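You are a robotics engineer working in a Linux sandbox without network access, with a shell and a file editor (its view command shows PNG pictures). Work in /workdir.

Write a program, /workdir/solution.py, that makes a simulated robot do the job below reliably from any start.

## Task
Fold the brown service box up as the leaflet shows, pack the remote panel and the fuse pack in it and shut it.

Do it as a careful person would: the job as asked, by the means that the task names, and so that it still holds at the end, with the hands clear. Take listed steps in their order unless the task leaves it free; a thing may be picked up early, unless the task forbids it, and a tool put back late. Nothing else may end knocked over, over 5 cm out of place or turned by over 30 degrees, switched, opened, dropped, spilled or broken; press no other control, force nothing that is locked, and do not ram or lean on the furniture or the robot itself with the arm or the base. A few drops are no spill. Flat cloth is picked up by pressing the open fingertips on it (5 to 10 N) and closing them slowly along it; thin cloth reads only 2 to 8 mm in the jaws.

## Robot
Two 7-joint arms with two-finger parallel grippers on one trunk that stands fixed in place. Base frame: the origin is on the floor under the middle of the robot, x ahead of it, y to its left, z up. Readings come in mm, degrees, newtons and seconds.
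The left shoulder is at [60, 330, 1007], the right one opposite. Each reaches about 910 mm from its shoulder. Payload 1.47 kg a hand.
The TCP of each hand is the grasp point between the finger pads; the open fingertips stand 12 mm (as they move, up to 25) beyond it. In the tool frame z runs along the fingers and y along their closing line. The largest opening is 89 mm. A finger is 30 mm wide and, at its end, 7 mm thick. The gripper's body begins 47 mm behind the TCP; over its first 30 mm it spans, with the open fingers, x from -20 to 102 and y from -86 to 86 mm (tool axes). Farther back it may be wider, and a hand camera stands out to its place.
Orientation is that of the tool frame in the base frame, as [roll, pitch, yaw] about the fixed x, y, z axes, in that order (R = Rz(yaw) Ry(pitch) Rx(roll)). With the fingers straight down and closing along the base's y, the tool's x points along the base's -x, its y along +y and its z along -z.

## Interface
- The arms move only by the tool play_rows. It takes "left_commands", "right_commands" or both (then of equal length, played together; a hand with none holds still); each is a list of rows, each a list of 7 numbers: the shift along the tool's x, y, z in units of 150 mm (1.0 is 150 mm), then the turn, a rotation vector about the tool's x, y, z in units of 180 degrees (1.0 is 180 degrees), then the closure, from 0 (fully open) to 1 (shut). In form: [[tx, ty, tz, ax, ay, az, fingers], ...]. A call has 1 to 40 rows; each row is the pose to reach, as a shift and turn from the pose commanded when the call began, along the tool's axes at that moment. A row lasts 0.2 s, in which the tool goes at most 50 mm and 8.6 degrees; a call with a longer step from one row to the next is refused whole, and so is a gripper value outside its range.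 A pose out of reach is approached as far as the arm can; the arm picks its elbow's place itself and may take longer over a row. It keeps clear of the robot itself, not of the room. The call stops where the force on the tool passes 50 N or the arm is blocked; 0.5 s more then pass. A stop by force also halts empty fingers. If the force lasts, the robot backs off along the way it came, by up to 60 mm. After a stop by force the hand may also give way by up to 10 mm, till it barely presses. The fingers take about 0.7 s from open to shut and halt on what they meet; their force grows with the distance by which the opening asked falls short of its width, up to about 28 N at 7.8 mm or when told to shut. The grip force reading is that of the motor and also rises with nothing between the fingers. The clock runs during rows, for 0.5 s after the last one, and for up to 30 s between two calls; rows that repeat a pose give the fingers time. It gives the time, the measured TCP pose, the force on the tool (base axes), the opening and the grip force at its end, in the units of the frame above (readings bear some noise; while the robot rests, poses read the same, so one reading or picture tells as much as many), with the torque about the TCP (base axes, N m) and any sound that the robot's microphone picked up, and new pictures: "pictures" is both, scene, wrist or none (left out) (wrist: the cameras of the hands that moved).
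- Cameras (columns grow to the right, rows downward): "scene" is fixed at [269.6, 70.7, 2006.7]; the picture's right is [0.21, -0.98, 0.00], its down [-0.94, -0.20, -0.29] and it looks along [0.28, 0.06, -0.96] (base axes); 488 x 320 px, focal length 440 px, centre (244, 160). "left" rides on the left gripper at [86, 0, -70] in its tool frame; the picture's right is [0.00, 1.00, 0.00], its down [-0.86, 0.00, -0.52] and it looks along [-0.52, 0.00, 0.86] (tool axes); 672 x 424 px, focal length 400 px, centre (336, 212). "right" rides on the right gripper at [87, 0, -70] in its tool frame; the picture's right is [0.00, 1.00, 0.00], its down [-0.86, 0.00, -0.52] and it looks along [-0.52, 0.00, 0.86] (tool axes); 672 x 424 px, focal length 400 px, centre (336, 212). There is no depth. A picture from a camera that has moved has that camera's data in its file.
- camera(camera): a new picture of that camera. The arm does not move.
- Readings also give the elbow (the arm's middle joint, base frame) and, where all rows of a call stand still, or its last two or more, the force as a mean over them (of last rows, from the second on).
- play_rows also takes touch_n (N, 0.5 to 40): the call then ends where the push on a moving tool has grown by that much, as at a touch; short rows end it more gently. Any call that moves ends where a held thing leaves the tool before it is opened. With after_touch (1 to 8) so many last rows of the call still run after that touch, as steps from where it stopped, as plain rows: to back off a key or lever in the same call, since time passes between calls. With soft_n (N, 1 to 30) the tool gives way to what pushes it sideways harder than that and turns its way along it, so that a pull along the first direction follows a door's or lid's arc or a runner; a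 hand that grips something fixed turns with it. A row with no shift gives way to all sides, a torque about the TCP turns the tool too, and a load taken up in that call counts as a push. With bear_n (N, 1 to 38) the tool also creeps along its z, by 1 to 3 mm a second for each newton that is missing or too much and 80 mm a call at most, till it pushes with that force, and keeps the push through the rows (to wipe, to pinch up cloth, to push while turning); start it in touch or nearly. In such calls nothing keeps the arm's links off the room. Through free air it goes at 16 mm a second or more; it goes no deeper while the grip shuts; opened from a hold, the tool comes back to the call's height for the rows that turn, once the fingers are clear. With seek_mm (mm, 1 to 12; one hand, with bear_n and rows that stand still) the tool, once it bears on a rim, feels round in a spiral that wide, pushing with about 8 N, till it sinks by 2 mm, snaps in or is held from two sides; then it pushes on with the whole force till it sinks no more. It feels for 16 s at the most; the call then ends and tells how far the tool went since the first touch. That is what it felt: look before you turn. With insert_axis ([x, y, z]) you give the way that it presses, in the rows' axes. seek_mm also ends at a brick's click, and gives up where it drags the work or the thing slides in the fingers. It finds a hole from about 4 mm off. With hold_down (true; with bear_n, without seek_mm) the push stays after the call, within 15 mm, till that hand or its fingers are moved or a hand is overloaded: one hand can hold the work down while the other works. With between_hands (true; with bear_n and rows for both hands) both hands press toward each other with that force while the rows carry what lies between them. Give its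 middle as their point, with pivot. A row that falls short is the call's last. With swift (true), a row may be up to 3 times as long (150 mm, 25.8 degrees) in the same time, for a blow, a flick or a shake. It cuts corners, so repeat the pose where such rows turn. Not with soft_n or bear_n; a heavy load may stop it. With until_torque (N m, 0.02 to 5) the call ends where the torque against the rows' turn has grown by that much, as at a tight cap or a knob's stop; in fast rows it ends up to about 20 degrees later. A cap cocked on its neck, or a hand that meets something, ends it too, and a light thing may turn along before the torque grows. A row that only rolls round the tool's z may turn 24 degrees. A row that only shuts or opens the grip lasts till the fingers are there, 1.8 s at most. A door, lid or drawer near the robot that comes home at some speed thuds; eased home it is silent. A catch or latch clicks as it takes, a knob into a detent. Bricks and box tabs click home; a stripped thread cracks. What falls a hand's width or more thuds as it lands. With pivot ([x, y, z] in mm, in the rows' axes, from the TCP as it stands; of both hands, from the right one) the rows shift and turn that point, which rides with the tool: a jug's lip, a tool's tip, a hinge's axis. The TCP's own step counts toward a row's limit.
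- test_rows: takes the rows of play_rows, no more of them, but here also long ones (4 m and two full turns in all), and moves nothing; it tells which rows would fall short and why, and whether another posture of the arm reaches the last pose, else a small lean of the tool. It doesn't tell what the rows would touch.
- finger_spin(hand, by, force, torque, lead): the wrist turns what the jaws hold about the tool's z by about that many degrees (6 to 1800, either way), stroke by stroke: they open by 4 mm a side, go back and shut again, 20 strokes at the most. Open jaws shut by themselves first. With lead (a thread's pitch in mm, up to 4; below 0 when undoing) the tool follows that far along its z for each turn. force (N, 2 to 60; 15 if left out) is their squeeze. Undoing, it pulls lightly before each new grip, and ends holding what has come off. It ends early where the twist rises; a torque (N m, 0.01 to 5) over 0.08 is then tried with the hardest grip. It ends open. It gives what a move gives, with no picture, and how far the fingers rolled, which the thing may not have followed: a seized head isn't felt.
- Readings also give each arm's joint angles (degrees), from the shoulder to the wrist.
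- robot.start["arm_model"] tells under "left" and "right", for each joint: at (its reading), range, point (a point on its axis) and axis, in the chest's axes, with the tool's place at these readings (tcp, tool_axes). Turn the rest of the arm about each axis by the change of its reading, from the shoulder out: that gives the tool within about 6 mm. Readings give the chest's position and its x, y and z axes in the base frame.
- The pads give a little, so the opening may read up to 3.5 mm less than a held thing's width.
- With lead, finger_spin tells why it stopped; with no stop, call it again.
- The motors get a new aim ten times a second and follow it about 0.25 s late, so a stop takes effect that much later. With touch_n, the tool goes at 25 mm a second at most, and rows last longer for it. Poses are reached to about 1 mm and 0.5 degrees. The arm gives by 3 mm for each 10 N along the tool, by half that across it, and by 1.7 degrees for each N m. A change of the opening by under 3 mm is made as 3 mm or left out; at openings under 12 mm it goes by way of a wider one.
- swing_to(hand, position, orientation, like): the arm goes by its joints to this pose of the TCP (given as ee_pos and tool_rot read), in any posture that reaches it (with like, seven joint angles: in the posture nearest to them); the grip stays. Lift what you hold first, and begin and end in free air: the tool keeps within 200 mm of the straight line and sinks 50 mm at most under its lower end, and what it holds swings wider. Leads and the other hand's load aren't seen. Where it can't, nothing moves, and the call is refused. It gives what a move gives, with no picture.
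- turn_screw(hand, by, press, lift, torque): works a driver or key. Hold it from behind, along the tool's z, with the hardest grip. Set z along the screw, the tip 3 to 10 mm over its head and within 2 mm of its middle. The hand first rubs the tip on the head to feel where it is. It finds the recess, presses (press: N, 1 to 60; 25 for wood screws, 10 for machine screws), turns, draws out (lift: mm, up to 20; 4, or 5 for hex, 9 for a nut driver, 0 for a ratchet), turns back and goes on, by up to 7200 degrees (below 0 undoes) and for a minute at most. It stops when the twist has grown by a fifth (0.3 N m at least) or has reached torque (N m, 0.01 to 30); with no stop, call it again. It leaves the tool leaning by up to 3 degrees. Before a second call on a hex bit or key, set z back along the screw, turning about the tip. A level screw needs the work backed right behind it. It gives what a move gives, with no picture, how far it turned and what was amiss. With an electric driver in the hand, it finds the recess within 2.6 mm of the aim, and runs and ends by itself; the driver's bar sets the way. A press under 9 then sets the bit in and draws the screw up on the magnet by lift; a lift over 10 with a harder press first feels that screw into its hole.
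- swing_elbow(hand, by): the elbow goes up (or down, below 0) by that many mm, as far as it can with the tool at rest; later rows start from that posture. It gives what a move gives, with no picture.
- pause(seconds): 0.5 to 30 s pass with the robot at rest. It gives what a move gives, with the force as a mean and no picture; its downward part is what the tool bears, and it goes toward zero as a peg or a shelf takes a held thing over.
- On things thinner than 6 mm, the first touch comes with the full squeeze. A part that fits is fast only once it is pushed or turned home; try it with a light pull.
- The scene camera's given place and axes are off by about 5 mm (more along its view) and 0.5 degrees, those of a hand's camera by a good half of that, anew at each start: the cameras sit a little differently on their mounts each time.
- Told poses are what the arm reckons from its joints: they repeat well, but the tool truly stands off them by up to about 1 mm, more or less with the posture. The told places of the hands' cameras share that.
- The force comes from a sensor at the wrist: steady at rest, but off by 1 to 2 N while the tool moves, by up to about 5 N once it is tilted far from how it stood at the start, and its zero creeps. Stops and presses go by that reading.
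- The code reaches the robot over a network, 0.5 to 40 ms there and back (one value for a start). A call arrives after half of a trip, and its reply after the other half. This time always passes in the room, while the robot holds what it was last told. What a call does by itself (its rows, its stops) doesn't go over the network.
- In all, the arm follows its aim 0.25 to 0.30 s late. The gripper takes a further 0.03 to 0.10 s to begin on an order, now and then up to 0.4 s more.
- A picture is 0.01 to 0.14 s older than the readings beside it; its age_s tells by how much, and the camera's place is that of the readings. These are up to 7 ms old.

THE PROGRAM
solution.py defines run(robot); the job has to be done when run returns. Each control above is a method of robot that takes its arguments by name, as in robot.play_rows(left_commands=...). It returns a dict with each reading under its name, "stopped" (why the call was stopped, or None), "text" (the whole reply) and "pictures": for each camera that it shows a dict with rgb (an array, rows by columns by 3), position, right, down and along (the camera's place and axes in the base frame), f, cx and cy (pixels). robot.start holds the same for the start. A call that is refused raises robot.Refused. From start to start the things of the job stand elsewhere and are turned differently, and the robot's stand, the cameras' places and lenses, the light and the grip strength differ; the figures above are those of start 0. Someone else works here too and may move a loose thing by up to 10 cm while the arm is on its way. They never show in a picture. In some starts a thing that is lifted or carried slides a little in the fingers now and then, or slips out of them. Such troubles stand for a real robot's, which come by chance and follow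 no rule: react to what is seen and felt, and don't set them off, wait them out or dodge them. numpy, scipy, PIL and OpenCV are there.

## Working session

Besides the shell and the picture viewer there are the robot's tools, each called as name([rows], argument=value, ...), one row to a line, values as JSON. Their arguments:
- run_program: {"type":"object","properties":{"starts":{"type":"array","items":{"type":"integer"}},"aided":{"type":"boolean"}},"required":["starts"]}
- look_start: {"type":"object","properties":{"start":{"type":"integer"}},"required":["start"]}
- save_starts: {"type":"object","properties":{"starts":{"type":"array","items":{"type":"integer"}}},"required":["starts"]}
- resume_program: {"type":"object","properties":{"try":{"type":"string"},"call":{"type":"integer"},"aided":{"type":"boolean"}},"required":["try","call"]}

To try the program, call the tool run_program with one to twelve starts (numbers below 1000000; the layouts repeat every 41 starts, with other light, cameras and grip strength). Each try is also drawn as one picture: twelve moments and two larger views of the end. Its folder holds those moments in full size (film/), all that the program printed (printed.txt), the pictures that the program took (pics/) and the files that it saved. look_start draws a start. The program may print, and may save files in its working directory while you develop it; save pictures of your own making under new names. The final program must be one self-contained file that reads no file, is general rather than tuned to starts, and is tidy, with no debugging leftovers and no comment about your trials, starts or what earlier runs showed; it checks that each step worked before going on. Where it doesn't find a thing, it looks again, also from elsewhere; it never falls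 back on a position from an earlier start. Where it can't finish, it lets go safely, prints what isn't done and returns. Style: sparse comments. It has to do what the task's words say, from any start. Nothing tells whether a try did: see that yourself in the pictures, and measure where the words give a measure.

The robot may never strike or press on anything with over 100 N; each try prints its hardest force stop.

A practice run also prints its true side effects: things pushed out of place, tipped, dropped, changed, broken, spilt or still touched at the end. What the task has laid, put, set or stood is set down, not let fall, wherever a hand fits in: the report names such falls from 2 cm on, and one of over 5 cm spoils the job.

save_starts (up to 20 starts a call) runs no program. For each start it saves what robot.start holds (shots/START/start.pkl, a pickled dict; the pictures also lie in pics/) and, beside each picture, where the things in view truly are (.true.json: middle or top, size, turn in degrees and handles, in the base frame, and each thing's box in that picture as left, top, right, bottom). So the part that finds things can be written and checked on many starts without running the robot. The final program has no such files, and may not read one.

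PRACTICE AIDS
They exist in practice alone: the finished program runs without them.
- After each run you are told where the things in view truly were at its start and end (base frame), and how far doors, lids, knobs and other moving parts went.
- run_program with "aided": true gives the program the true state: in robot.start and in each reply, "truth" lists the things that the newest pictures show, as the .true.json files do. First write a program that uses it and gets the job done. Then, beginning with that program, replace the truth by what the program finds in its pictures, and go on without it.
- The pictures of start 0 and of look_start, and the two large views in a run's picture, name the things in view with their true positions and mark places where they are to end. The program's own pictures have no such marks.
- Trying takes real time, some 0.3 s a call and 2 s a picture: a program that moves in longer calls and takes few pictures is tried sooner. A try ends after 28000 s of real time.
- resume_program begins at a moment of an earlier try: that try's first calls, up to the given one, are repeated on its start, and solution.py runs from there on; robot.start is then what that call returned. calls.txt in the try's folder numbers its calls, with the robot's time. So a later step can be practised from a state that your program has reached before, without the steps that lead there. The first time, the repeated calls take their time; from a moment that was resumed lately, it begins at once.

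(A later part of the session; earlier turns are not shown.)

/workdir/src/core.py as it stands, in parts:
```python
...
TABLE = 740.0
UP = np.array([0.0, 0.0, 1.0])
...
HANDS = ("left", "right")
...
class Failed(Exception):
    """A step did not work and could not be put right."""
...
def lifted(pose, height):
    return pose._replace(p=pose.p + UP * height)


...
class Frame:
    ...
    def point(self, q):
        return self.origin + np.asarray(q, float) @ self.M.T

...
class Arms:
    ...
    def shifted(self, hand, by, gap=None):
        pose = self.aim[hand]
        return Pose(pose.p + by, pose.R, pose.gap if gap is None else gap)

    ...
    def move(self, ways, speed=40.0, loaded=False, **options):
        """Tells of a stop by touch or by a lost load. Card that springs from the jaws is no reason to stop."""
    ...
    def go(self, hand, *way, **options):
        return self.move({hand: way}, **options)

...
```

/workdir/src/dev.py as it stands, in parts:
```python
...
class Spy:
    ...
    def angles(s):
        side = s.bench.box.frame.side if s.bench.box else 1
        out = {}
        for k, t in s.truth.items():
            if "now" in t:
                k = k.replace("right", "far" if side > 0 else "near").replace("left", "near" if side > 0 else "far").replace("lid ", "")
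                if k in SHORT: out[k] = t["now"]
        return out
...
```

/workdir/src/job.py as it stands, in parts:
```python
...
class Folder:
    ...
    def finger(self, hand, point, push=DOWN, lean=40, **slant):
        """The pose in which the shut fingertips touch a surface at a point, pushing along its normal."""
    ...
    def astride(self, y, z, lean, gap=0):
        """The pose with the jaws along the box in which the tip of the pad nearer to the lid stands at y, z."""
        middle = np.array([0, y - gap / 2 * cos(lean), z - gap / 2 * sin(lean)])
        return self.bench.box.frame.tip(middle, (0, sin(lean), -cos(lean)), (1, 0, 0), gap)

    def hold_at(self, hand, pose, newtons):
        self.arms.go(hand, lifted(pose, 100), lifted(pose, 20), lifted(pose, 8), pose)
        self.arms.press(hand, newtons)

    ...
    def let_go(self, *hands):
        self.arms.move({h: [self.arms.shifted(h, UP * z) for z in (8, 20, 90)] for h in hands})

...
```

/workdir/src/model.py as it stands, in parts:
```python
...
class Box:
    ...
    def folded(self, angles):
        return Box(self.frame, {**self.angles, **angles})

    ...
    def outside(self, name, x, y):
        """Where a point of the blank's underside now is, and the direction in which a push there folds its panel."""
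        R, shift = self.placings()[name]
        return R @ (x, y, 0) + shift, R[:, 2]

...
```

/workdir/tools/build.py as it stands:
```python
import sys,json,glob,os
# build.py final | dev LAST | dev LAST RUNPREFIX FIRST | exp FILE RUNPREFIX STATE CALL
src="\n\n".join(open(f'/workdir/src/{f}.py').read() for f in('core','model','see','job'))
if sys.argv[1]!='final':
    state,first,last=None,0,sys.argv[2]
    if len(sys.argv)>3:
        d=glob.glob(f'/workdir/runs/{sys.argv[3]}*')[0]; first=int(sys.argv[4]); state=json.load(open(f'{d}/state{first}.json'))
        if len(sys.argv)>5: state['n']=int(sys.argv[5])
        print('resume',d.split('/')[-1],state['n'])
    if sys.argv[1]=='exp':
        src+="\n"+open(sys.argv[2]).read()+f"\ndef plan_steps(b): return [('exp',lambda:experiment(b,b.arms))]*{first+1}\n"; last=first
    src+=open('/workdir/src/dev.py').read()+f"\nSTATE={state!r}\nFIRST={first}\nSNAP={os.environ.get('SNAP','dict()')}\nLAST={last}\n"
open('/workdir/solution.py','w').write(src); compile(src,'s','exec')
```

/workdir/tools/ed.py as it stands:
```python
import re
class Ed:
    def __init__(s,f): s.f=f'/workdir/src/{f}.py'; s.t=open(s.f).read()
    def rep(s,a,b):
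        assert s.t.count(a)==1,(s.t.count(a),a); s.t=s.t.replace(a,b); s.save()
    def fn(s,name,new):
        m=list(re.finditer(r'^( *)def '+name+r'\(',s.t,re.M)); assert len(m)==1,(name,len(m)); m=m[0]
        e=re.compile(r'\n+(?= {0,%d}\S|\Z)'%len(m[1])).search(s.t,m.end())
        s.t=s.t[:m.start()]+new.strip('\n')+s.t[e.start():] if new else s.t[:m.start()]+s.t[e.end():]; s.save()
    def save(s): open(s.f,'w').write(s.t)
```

resume_program(try="054_start54", call=277, aided=true)

```text
start 54: the program ran to its end; ended at 732 s after 36 calls; force stops 0; side effects: none; picture: runs/057_start54/film.png
truly, at the start (base frame, mm): brown service box middle [578.0, 218.0, 741.0], turned 157.0 degrees; remote panel middle [819.0, -68.0, 751.0], turned -108.0 degrees; brown service box inside top [578.0, 216.0, 743.0], turned 157.0 degrees; fuse pack middle [643.0, -58.0, 752.0], turned -35.0 degrees; brown service box lid flap middle [460.0, -62.0, 741.0], turned to 0.0 degrees (shut 90.0, open 0.0); brown service box lid middle [497.0, 27.0, 741.0], turned to -0.0 degrees (shut 90.0, open 0.0); brown service box right side middle [480.0, 260.0, 741.0], turned to 0.0 degrees (shut 90.0, open 0.0); brown service box left lid wing middle [584.0, -13.0, 741.0], turned to 0.0 degrees (shut 90.0, open 0.0); brown service box right front ear middle [523.0, 358.0, 741.0], turned to -0.0 degrees (shut 90.0, open 0.0); brown service box right lid wing middle [408.0, 62.0, 741.0], turned to 0.0 degrees (shut 90.0, open 0.0); brown service box right back ear middle [439.0, 162.0, 741.0], turned to 0.0 degrees (shut 90.0, open 0.0); brown service box front wall middle [620.0, 316.0, 741.0], turned to -0.0 degrees (shut 90.0, open 0.0); brown service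 box wall top middle [631.0, 342.0, 741.0], turned to -0.0 degrees (shut 90.0, open 0.0); brown service box inner wall middle [641.0, 367.0, 741.0], turned to 0.0 degrees (shut 90.0, open 0.0); brown service box back wall middle [537.0, 120.0, 741.0], turned to -0.0 degrees (shut 90.0, open 0.0); brown service box left back ear middle [634.0, 79.0, 741.0], turned to 0.0 degrees (shut 90.0, open 0.0)
truly, at the end (base frame, mm): brown service box middle [531.0, 75.0, 741.0], turned -173.0 degrees; remote panel middle [563.0, 82.0, 754.0], turned 7.0 degrees; brown service box inside top [531.0, 73.0, 743.0], turned -173.0 degrees; fuse pack middle [494.0, 71.0, 755.0], turned 7.0 degrees; brown service box lid flap middle [558.0, -144.0, 884.0], turned to 62.6 degrees (shut 90.0, open 0.0); brown service box right lid wing middle [474.0, -100.0, 821.0], turned to 84.9 degrees (shut 90.0, open 0.0); brown service box lid middle [553.0, -103.0, 807.0], turned to 42.3 degrees (shut 90.0, open 0.0); brown service box wall top middle [522.0, 153.0, 791.0], turned to 80.8 degrees (shut 90.0, open 0.0); brown service box left lid wing middle [629.0, -81.0, 821.0], turned to 86.0 degrees (shut 90.0, open 0.0); brown service box front wall middle [521.0, 156.0, 766.0], turned to 89.5 degrees (shut 90.0, open 0.0); brown service box inner wall middle [522.0, 149.0, 767.0], turned to 98.3 degrees (shut 90.0, open 0.0); brown service box right back ear middle [487.0, -12.0, 766.0], turned to 83.8 degrees (shut 90.0, open 0.0); brown service box right side middle [450.0, 65.0, 766.0], turned to 89.1 degrees (shut 90.0, open 0.0); brown service box back wall middle [544.0, -30.0, 745.0], turned to 7.8 degrees (shut 90.0, open 0.0); brown service box left back ear middle [596.0,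 0.0, 767.0], turned to 82.3 degrees (shut 90.0, open 0.0); brown service box left side middle [613.0, 85.0, 766.0], turned to 88.7 degrees (shut 90.0, open 0.0)
truly, parts that move: brown service box lid flap turns from 90 (shut) to 0 (open) degrees: 0 at the start, 0 to 63.3 on the way, 62.6 at the end; brown service box lid turns from 90 (shut) to 0 (open) degrees: -0 at the start, -0 to 86.2 on the way, 42.3 at the end; brown service box right side turns from 90 (shut) to 0 (open) degrees: 0 at the start, 0 to 89.2 on the way, 89.1 at the end; brown service box left lid wing turns from 90 (shut) to 0 (open) degrees: 0 at the start, 0 to 86 on the way, 86 at the end; brown service box right front ear turns from 90 (shut) to 0 (open) degrees: -0 at the start, -0 to 89.6 on the way, 89.6 at the end; brown service box right lid wing turns from 90 (shut) to 0 (open) degrees: 0 at the start, 0 to 85 on the way, 84.9 at the end; brown service box right back ear turns from 90 (shut) to 0 (open) degrees: 0 at the start, 0 to 84.8 on the way, 83.8 at the end; brown service box front wall turns from 90 (shut) to 0 (open) degrees: -0 at the start, -0 to 89.5 on the way, 89.5 at the end
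FAILED shut the lid the lid catches on something
```

```bash
cd /workdir && tools/lg 057 | cut -c1-220; echo; tools/lg 055 | cut -c1-200 | head -30
```

```text
== 16 shut the lid (call 277)
278 hold_at l(-0 -75 59) g0 flap=63 wt=81 Fw=86 Nw=85 lid=14 fw=90 iw=98 Ffe=90 Nfe=90 Fbe=81 Nbe=82 bw=4 Ns=89 Fs=89 
280 shut r(0 275 15) g0 
281 ease r(3 111 87) g0 F(-2 -3 0) lid=86 Nbe=85 bw=22 TOUCH@12
282 withdraw l(-2 -116 188) g0 
283 withdraw r(2 152 227) g0 lid=41 
  LOOK 285 True q=0.99 at 530.7 75.1 7.0 err -0.3 0.1 -0.0  bw=5/7 lid=43/41 flap=64/63 Fw=83/86 Nw=82/85
289 shut r(0 136 5) g0 F(-1 -2 1) lid=68 bw=12 
290 ease r(1 136 3) g0 TOUCH@2
291 withdraw l(-2 -116 188) g0 
292 withdraw r(1 171 148) g0 lid=61 bw=14 
  LOOK 294 True q=0.99 at 531.0 75.0 6.9 err -0.0 -0.0 -0.1  bw=6/8 lid=43/42 flap=64/63 Fw=83/86 Nw=82/85
298 shut r(0 136 6) g0 lid=68 bw=11 
299 ease r(1 136 3) g0 F(-1 -2 1) TOUCH@2
300 withdraw l(-2 -116 187) g0 
301 withdraw r(1 171 148) g0 lid=62 bw=14 
  LOOK 303 True q=0.99 at 531.1 74.7 6.9 err 0.1 -0.3 -0.1  bw=6/8 lid=44/42 flap=64/63 Fw=83/86 Nw=82/85
307 shut r(0 136 6) g0 lid=67 bw=12 
308 ease r(1 135 3) g0 F(-2 -2 1) TOUCH@2
309 withdraw l(-3 -116 188) g0 
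310 withdraw r(1 170 149) g0 lid=62 bw=14 
  LOOK 312 True q=0.99 at 531.0 75.0 6.8 err -0.0 0.0 -0.2  bw=6/8 lid=44/42 flap=64/63 Fw=83/86 Nw=82/85
Traceback (most recent call last):
  File "solution.py", line 1564, in run
    step()
    ~~~~^^
  File "solution.py", line 1060, in fold
    raise Failed(trouble or ", ".join(wrong))
<run_path>.Failed: the lid catches on something


== 16 shut the lid (call 277)
278 hold_at l(-0 -75 58) g0 flap=63 wt=81 Fw=86 Nw=85 lid=14 fw=90 iw=98 Ffe=90 Nfe=90 Fbe=81 Nbe=82 bw=4 Ns=89 Fs=89 
280 shut r(-0 275 15) g0 
281 ease r(1 111 88) g0 F(-1 -2 1) lid=86 Nbe=84 bw=21 TOUCH@12
282 withdraw l(-3 -117 187) g0 
283 withdraw r(2 151 228) g0 lid=41 
  LOOK 285 True q=0.98 at 530.9 74.7 6.9 err -0.1 0.7 -0.1  bw=5/7 lid=43/41 flap=64/63 Fw=83/86 Nw=82/85
289 pry_back_wall r(0 277 105) g0 
290 pry_back_wall r(1 137 6) g0 F(-1 -6 2) lid=71 bw=9 
291 pry_back_wall r(1 87 39) g0 F(0 -4 1) lid=52 Fbe=89 Nbe=89 bw=84 
292 pry_back_wall r(1 236 189) g0 lid=46 Fbe=84 Nbe=84 
  LOOK 295 True q=0.97 at 531.5 78.0 6.8 err -0.5 -0.0 -0.2  bw=37/36 lid=46/46 flap=59/63 Fw=82/86 Nw=78/85
299 shut r(1 206 64) g0 
300 ease r(1 120 28) g0 F(-0 -3 1) lid=50 Fbe=86 Nbe=86 bw=53 TOUCH@7
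301 withdraw l(-2 -117 188) g0 
302 withdraw r(2 160 169) g0 lid=46 Fbe=84 Nbe=84 bw=37 
  LOOK 304 True q=0.98 at 531.2 78.2 6.7 err -0.8 -0.8 -0.3  bw=37/37 lid=46/46 flap=58/63 Fw=82/86 Nw=78/85
308 shut r(0 205 62) g0 
309 ease r(1 120 28) g0 F(-1 -4 1) lid=50 Fbe=86 Nbe=86 bw=53 TOUCH@7
310 withdraw l(-2 -116 187) g0 
311 withdraw r(1 159 168) g0 lid=46 Fbe=84 Nbe=84 bw=37 
  LOOK 313 True q=0.98 at 531.2 79.2 6.7 err -0.8 0.2 -0.3  bw=37/37 lid=46/46 flap=59/63 Fw=83/86 Nw=78/85
Traceback (most recent call last):
  File "solution.py", line 1575, in run
    step()
    ~~~~^^
  File "solution.py", line 1059, in fold
    raise Failed(trouble or ", ".join(wrong))
<run_path>.Failed: the lid catches on something
```

View /workdir/runs/057_start54/film.png

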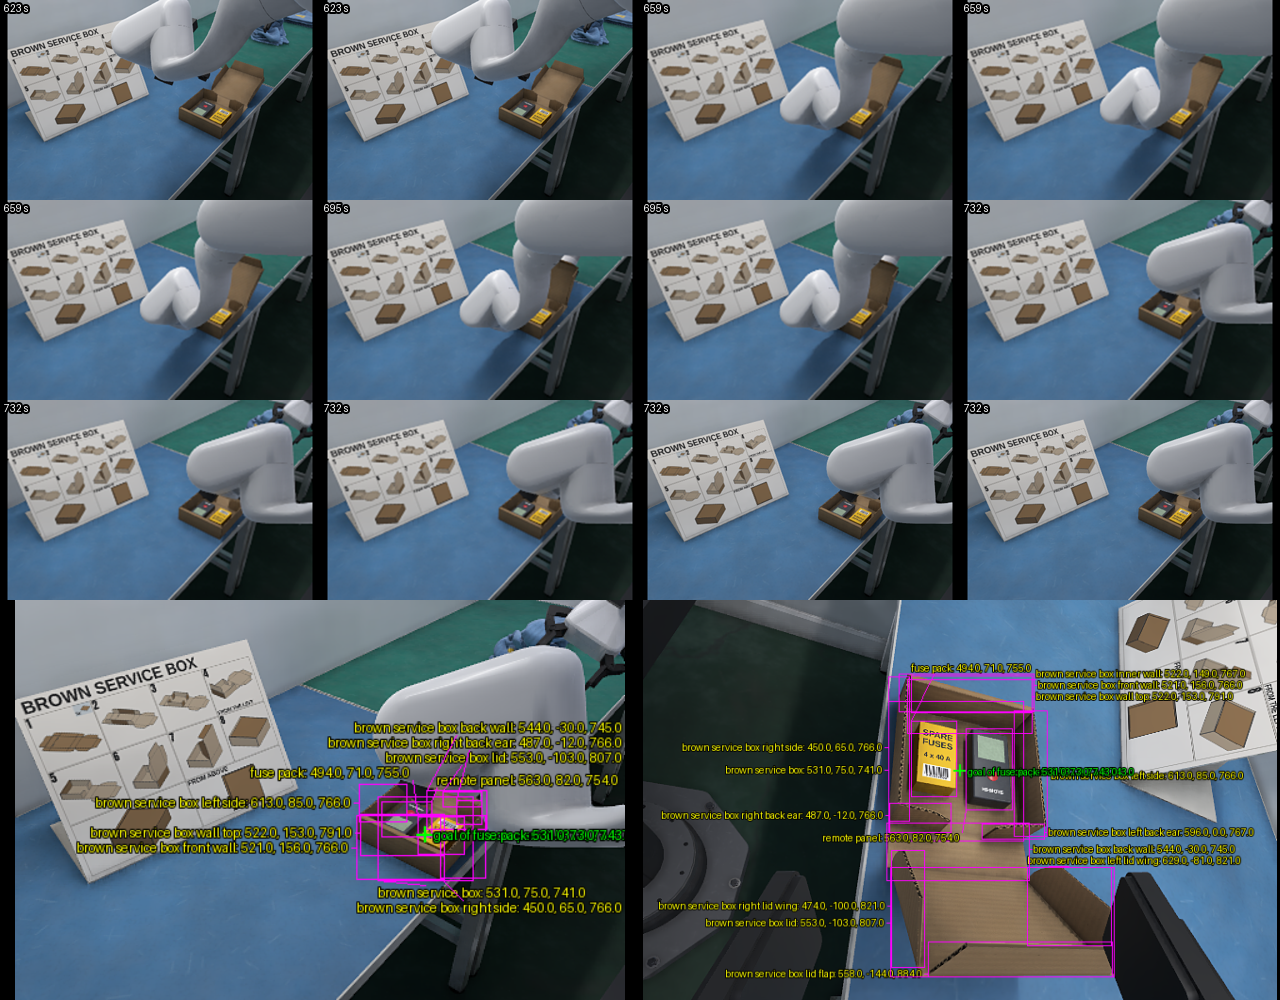

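```bash
cd /workdir/tools && python3 - <<'E'
from ed import Ed
e=Ed('job')
e.rep("""            point = np.maximum(point + (0, away, 0), (0, -99, 14.5 if creased else 27))
            if creased:
                return self.finger(hand, point, push, np.interp(wall + lid, (140, 170), (45, 20)), camera=0)
            return self.finger(hand, point, push, 53)
""","""            point[1] += away
            if not creased:
                return self.finger(hand, np.maximum(point, (0, -99, 27)), push, 53)
            pose = self.finger(hand, point, push, np.interp(wall + lid, (140, 170), (45, 20)), camera=0)
            return lifted(pose, max(TABLE + 24 - pose.p[2], 0))
""")
E
cd .. && python3 tools/build.py dev 16 054_start54 16
```

```text
resume 054_start54 277
```

resume_program(try="054_start54", call=277, aided=true)

```text
start 54: the program ran to its end; ended at 736 s after 36 calls; force stops 0; side effects: none; picture: runs/058_start54/film.png
truly, at the start (base frame, mm): brown service box middle [578.0, 218.0, 741.0], turned 157.0 degrees; remote panel middle [819.0, -68.0, 751.0], turned -108.0 degrees; brown service box inside top [578.0, 216.0, 743.0], turned 157.0 degrees; fuse pack middle [643.0, -58.0, 752.0], turned -35.0 degrees; brown service box lid flap middle [460.0, -62.0, 741.0], turned to 0.0 degrees (shut 90.0, open 0.0); brown service box lid middle [497.0, 27.0, 741.0], turned to -0.0 degrees (shut 90.0, open 0.0); brown service box right side middle [480.0, 260.0, 741.0], turned to 0.0 degrees (shut 90.0, open 0.0); brown service box left lid wing middle [584.0, -13.0, 741.0], turned to 0.0 degrees (shut 90.0, open 0.0); brown service box right front ear middle [523.0, 358.0, 741.0], turned to -0.0 degrees (shut 90.0,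 open 0.0); brown service box right lid wing middle [408.0, 62.0, 741.0], turned to 0.0 degrees (shut 90.0, open 0.0); brown service box right back ear middle [439.0, 162.0, 741.0], turned to 0.0 degrees (shut 90.0, open 0.0); brown service box front wall middle [620.0, 316.0, 741.0], turned to -0.0 degrees (shut 90.0, open 0.0); brown service box wall top middle [631.0, 342.0, 741.0], turned to -0.0 degrees (shut 90.0, open 0.0); brown service box inner wall middle [641.0, 367.0, 741.0], turned to 0.0 degrees (shut 90.0, open 0.0); brown service box back wall middle [537.0, 120.0, 741.0], turned to -0.0 degrees (shut 90.0, open 0.0); brown service box left back ear middle [634.0, 79.0, 741.0], turned to 0.0 degrees (shut 90.0, open 0.0)
truly, at the end (base frame, mm): brown service box middle [531.0, 100.0, 741.0], turned -173.0 degrees; remote panel middle [563.0, 107.0, 754.0], turned 7.0 degrees; brown service box inside top [531.0, 98.0, 743.0], turned -173.0 degrees; fuse pack middle [494.0, 96.0, 755.0], turned 7.0 degrees; brown service box lid flap middle [542.0, 8.0, 937.0], turned to 62.9 degrees (shut 90.0, open 0.0); brown service box right lid wing middle [465.0, -4.0, 855.0], turned to 85.0 degrees (shut 90.0, open 0.0); brown service box lid middle [545.0, -13.0, 853.0], turned to 47.3 degrees (shut 90.0, open 0.0); brown service box wall top middle [521.0, 178.0, 791.0], turned to 85.1 degrees (shut 90.0, open 0.0); brown service box left lid wing middle [620.0, 16.0, 855.0], turned to 86.1 degrees (shut 90.0, open 0.0); brown service box front wall middle [521.0, 181.0, 766.0], turned to 89.4 degrees (shut 90.0, open 0.0); brown service box inner wall middle [522.0, 174.0, 767.0], turned to 94.1 degrees (shut 90.0, open 0.0); brown service box right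 back ear middle [487.0, 13.0, 766.0], turned to 85.6 degrees (shut 90.0, open 0.0); brown service box right side middle [450.0, 89.0, 766.0], turned to 89.0 degrees (shut 90.0, open 0.0); brown service box back wall middle [543.0, 1.0, 759.0], turned to 44.9 degrees (shut 90.0, open 0.0); brown service box left back ear middle [595.0, 27.0, 766.0], turned to 85.6 degrees (shut 90.0, open 0.0); brown service box left side middle [612.0, 110.0, 766.0], turned to 89.0 degrees (shut 90.0, open 0.0)
truly, parts that move: brown service box lid flap turns from 90 (shut) to 0 (open) degrees: 0 at the start, 0 to 63.3 on the way, 62.9 at the end; brown service box lid turns from 90 (shut) to 0 (open) degrees: -0 at the start, -0 to 86.4 on the way, 47.3 at the end; brown service box right side turns from 90 (shut) to 0 (open) degrees: 0 at the start, 0 to 89.2 on the way, 89 at the end; brown service box left lid wing turns from 90 (shut) to 0 (open) degrees: 0 at the start, 0 to 86.1 on the way, 86.1 at the end; brown service box right front ear turns from 90 (shut) to 0 (open) degrees: -0 at the start, -0 to 89.6 on the way, 89.6 at the end; brown service box right lid wing turns from 90 (shut) to 0 (open) degrees: 0 at the start, 0 to 86 on the way, 85 at the end; brown service box right back ear turns from 90 (shut) to 0 (open) degrees: 0 at the start, 0 to 93.6 on the way, 85.6 at the end; brown service box front wall turns from 90 (shut) to 0 (open) degrees: -0 at the start, -0 to 90.6 on the way, 89.4 at the end
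FAILED shut the lid the lid catches on something
```

```bash
cd /workdir && tools/lg 058 | cut -c1-220
```

```text
== 16 shut the lid (call 277)
278 hold_at l(-0 -75 59) g0 flap=63 wt=81 Fw=86 Nw=85 lid=14 fw=90 iw=98 Ffe=90 Nfe=90 Fbe=81 Nbe=82 bw=4 Ns=89 Fs=89 
280 shut r(-0 275 14) g0 
281 ease r(3 112 86) g0 F(-2 -3 1) lid=86 Fbe=83 Nbe=85 bw=21 TOUCH@12
282 withdraw l(-3 -116 188) g0 
283 withdraw r(3 152 226) g0 lid=42 
  LOOK 285 True q=0.99 at 530.5 74.8 6.8 err -0.5 -0.2 -0.2  bw=6/7 lid=43/42 flap=64/63 Fw=83/86 Nw=82/85
289 shut r(0 137 6) g0 lid=68 bw=12 
290 ease r(2 67 77) g0 F(-1 -6 -1) wt=85 lid=48 iw=94 Fbe=94 Nbe=94 bw=91 tilt=11 TOUCH@12
291 withdraw l(-2 -116 187) g0 lid=53 Fbe=88 Nbe=88 bw=65 tilt=0 
292 withdraw r(2 100 224) g0 lid=49 Fbe=86 Nbe=86 bw=45 
  LOOK 294 True q=0.93 at 529.9 98.5 6.5 err -0.1 -0.5 -0.5  bw=45/45 lid=48/49 flap=58/63 Fw=80/86 Nw=73/85
298 shut r(0 120 29) g0 
299 ease r(-0 118 22) g0 F(-2 -3 2) bw=47 TOUCH@3
300 withdraw l(-3 -116 187) g0 
301 withdraw r(-0 154 167) g0 bw=45 
  LOOK 303 True q=0.97 at 530.1 99.4 6.6 err -0.9 0.4 -0.4  bw=44/45 lid=49/48 flap=57/63 Fw=81/86 Nw=76/85
307 shut r(1 122 28) g0 
308 ease r(1 119 22) g0 bw=47 TOUCH@3
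309 withdraw l(-3 -116 187) g0 
310 withdraw r(1 154 167) g0 bw=45 
  LOOK 312 True q=0.96 at 530.1 99.9 6.7 err -0.9 -0.1 -0.3  bw=45/45 lid=47/47 flap=59/63 Fw=82/86 Nw=76/85
Traceback (most recent call last):
  File "solution.py", line 1565, in run
    step()
    ~~~~^^
  File "solution.py", line 1060, in fold
    raise Failed(trouble or ", ".join(wrong))
<run_path>.Failed: the lid catches on something
```

```bash
cd /workdir/tools && python3 - <<'E'
from ed import Ed
e=Ed('job')
e.fn('shut','''
    def pry_back_wall(self):
        """A lid that is creased already would only bend further, so the fingertips wedge in under the wall itself."""
        hand, box = self.bench.lid_hand, self.bench.box
        wall, lid = box.angles["back wall"], box.angles["lid"]

        def wedge(wall, lid, y, away=0):
            point, push = box.folded({"back wall": wall, "lid": lid}).outside("lid", 0, y)
            pose = self.finger(hand, point + (0, away, 0), push, 45, camera=0)
            return lifted(pose, max(TABLE + 24 - pose.p[2], 0))

        upright = max(90 - wall, lid)
        entry = [wedge(wall, lid, 270, 50), *[wedge(wall, a, 270) for a in np.linspace(lid, upright, 4)]]
        arc = [wedge(a, 0, 123) for a in np.linspace(wall + 6, 88, 9)]
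        self.hold_at(self.bench.front_hand, self.astride(-74, 59, 55), 16)
        self.arms.go(hand, lifted(entry[0], 120), *entry, wedge(wall, upright, 131), speed=22)
        self.arms.go(hand, *arc, *arc[-1:] * 8, *arc[:3:-1], lifted(wedge(40, 0, 123, 70), 40), speed=8)
        self.let_go(*HANDS)

    def shut(self):
        """One hand swings the lid over; the other holds the box, then nudges the flap past the front wall."""
        hand, helper, box = self.bench.lid_hand, self.bench.front_hand, self.bench.box
        wall, lid = box.angles["back wall"], box.angles["lid"]

        def behind(wall, lid, y, away=0):
            point, push = box.folded({"back wall": wall, "lid": lid}).outside("lid", 0, y)
            return self.finger(hand, np.maximum(point + (0, away, 0), (0, -99, 27)), push, 53)

        def raising(angle, away=0):
            """The finger goes as near to the hinge as the hand fits, so that the back wall rises, not the lid."""
            y = np.interp(angle + lid, (55, 68, 80, 92), (272, 225, 180, 150))
            return behind(angle, lid, y - (lid > 25) * (90 - angle) / 5, away)

        def closing(angle):
            return behind(90, angle, np.interp(angle, (0, 52, 82), (150, 213, 218)))

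        def ease(*way):
            if self.arms.go(hand, *way, touch_n=18):
                raise Failed("the lid catches on something")

        if lid > 25 > wall:
            return self.pry_back_wall()
        if wall + lid > 168:
            self.arms.go(hand, lifted(closing(70), 90), closing(70))
        else:
            entry = [behind(wall - 8, lid, 320), raising(wall - 8)] if wall + lid < 60 else [raising(wall, 70)]
            self.hold_at(helper, self.astride(-74, 59, 55), 12)
            self.arms.go(hand, lifted(entry[0], 120), *entry, speed=22)
            ease(*map(raising, np.linspace(wall, 90, 12)), *map(closing, np.linspace(lid + 5, max(lid + 5, 52), 5)))
            self.arms.go(helper, self.arms.shifted(helper, UP * 10), self.astride(-108, 84, 55), speed=10)
            ease(closing(63), closing(71))
            nudge = [self.astride(y, z, 55) for y, z in ((-83, 75), (-61, 66), (-66, 64), (-76, 64), (-100, 64))]
            self.arms.move({hand: [closing(a) for a in (71, 71, 76, 80)], helper: nudge}, speed=6)
        ease(*[closing(a) for a in (82, 85, 87)])
        self.arms.go(hand, behind(91, 89, 218), *[behind(93, 89.5, 218)] * 2, speed=5)
        # Only friction holds the lid, so it must not be let spring.
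        self.arms.go(hand, behind(92, 84, 218), speed=0.7)
        self.let_go(*HANDS)
''')
E
cd .. && python3 tools/build.py dev 16 054_start54 16
```

```text
resume 054_start54 277
```

resume_program(try="054_start54", call=277, aided=true)

```text
start 54: the program ran to its end; ended at 721 s after 32 calls; force stops 0; side effects: none; picture: runs/059_start54/film.png
truly, at the start (base frame, mm): brown service box middle [578.0, 218.0, 741.0], turned 157.0 degrees; remote panel middle [819.0, -68.0, 751.0], turned -108.0 degrees; brown service box inside top [578.0, 216.0, 743.0], turned 157.0 degrees; fuse pack middle [643.0, -58.0, 752.0], turned -35.0 degrees; brown service box lid flap middle [460.0, -62.0, 741.0], turned to 0.0 degrees (shut 90.0, open 0.0); brown service box lid middle [497.0, 27.0, 741.0], turned to -0.0 degrees (shut 90.0, open 0.0); brown service box right side middle [480.0, 260.0, 741.0], turned to 0.0 degrees (shut 90.0, open 0.0); brown service box left lid wing middle [584.0, -13.0, 741.0], turned to 0.0 degrees (shut 90.0, open 0.0); brown service box right front ear middle [523.0, 358.0, 741.0], turned to -0.0 degrees (shut 90.0, open 0.0); brown service box right lid wing middle [408.0, 62.0, 741.0], turned to 0.0 degrees (shut 90.0, open 0.0); brown service box right back ear middle [439.0, 162.0, 741.0], turned to 0.0 degrees (shut 90.0, open 0.0); brown service box front wall middle [620.0, 316.0, 741.0], turned to -0.0 degrees (shut 90.0, open 0.0); brown service box wall top middle [631.0, 342.0, 741.0], turned to -0.0 degrees (shut 90.0, open 0.0); brown service box inner wall middle [641.0, 367.0, 741.0], turned to 0.0 degrees (shut 90.0, open 0.0); brown service box back wall middle [537.0, 120.0, 741.0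], turned to -0.0 degrees (shut 90.0, open 0.0); brown service box left back ear middle [634.0, 79.0, 741.0], turned to 0.0 degrees (shut 90.0, open 0.0)
truly, at the end (base frame, mm): brown service box wall top middle [522.0, 153.0, 791.0], turned to 84.0 degrees (shut 90.0, open 0.0); brown service box front wall middle [522.0, 156.0, 766.0], turned to 89.4 degrees (shut 90.0, open 0.0); brown service box inner wall middle [523.0, 149.0, 767.0], turned to 95.1 degrees (shut 90.0, open 0.0); brown service box right back ear middle [488.0, -9.0, 766.0], turned to 91.9 degrees (shut 90.0, open 0.0); brown service box lid flap middle [523.0, 145.0, 764.0], turned to 86.9 degrees (shut 90.0, open 0.0); brown service box right side middle [451.0, 65.0, 766.0], turned to 89.6 degrees (shut 90.0, open 0.0); brown service box right lid wing middle [455.0, 62.0, 768.0], turned to 87.9 degrees (shut 90.0, open 0.0); brown service box back wall middle [542.0, -6.0, 766.0], turned to 89.3 degrees (shut 90.0, open 0.0); brown service box lid middle [533.0, 69.0, 787.0], turned to 93.2 degrees (shut 90.0, open 0.0); brown service box left side middle [613.0, 85.0, 766.0], turned to 89.6 degrees (shut 90.0, open 0.0)
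truly, parts that move: brown service box lid flap turns from 90 (shut) to 0 (open) degrees: 0 at the start, 0 to 91.7 on the way, 86.9 at the end; brown service box lid turns from 90 (shut) to 0 (open) degrees: -0 at the start, -0 to 93.2 on the way, 93.2 at the end; brown service box right side turns from 90 (shut) to 0 (open) degrees: 0 at the start, 0 to 89.6 on the way, 89.6 at the end; brown service box left lid wing turns from 90 (shut) to 0 (open) degrees: 0 at the start, 0 to 87.9 on the way, 87.9 at the end; brown service box right front ear turns from 90 (shut) to 0 (open) degrees: -0 at the start, -0 to 89.6 on the way, 89.6 at the end; brown service box right lid wing turns from 90 (shut) to 0 (open) degrees: 0 at the start, 0 to 87.9 on the way, 87.9 at the end; brown service box right back ear turns from 90 (shut) to 0 (open) degrees: 0 at the start, 0 to 92 on the way, 91.9 at the end; brown service box front wall turns from 90 (shut) to 0 (open) degrees: -0 at the start, -0 to 89.5 on the way, 89.4 at the end
```

```bash
cd /workdir && tools/lg 059 | cut -c1-220
```

```text
== 16 shut the lid (call 277)
278 hold_at l(-0 -74 59) g0 flap=63 wt=81 Fw=86 Nw=85 lid=14 fw=90 iw=98 Ffe=90 Nfe=90 Fbe=81 Nbe=82 bw=4 Ns=89 Fs=89 
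280 shut r(-0 276 15) g0 
281 ease r(3 112 85) g0 F(-2 -3 0) lid=86 Fbe=83 Nbe=85 bw=22 TOUCH@12
282 withdraw l(-3 -116 187) g0 
283 withdraw r(3 152 226) g0 lid=41 
  LOOK 285 True q=0.98 at 530.5 75.1 6.7 err -0.5 0.1 -0.3  bw=6/7 lid=42/41 flap=64/63 Fw=83/86 Nw=82/85
289 pry_back_wall r(0 136 8) g0 F(-2 -3 1) lid=67 bw=12 
290 pry_back_wall r(0 187 52) g0 wt=84 lid=47 iw=95 bw=36 
  LOOK 293 True q=0.97 at 531.1 78.6 7.1 err 0.1 -0.4 0.1  bw=36/36 lid=47/47 flap=59/63 Fw=83/85 Nw=62/85
297 shut r(1 204 51) g0 
298 ease r(-0 9 113) g0 Nw=87 lid=62 Fbe=89 Nbe=89 bw=82 
299 shut l(-0 -109 84) g0 
300 ease r(-0 -8 91) g0 lid=76 bw=86 
301 shut l(-0 -100 64) g0 r(0 -13 78) g0 F(-0 -2 2) flap=92 lid=84 
302 ease r(-0 -15 68) g0 flap=89 Fw=88 lid=90 
303 shut r(-0 -17 59) g0 F(-2 -2 3) flap=87 lid=93 Fbe=92 Nbe=92 bw=89 
304 shut r(0 -16 69) g0 
  LOOK 308 True q=0.97 at 532.1 75.2 7.1 err 0.1 0.2 0.1  bw=89/89 lid=87/93 flap=68/87 Fw=84/88 Nw=80/88
== 17 END (call 309)
```

```bash
cd /workdir && python3 tools/build.py dev 99
```

```text
(no output)
```

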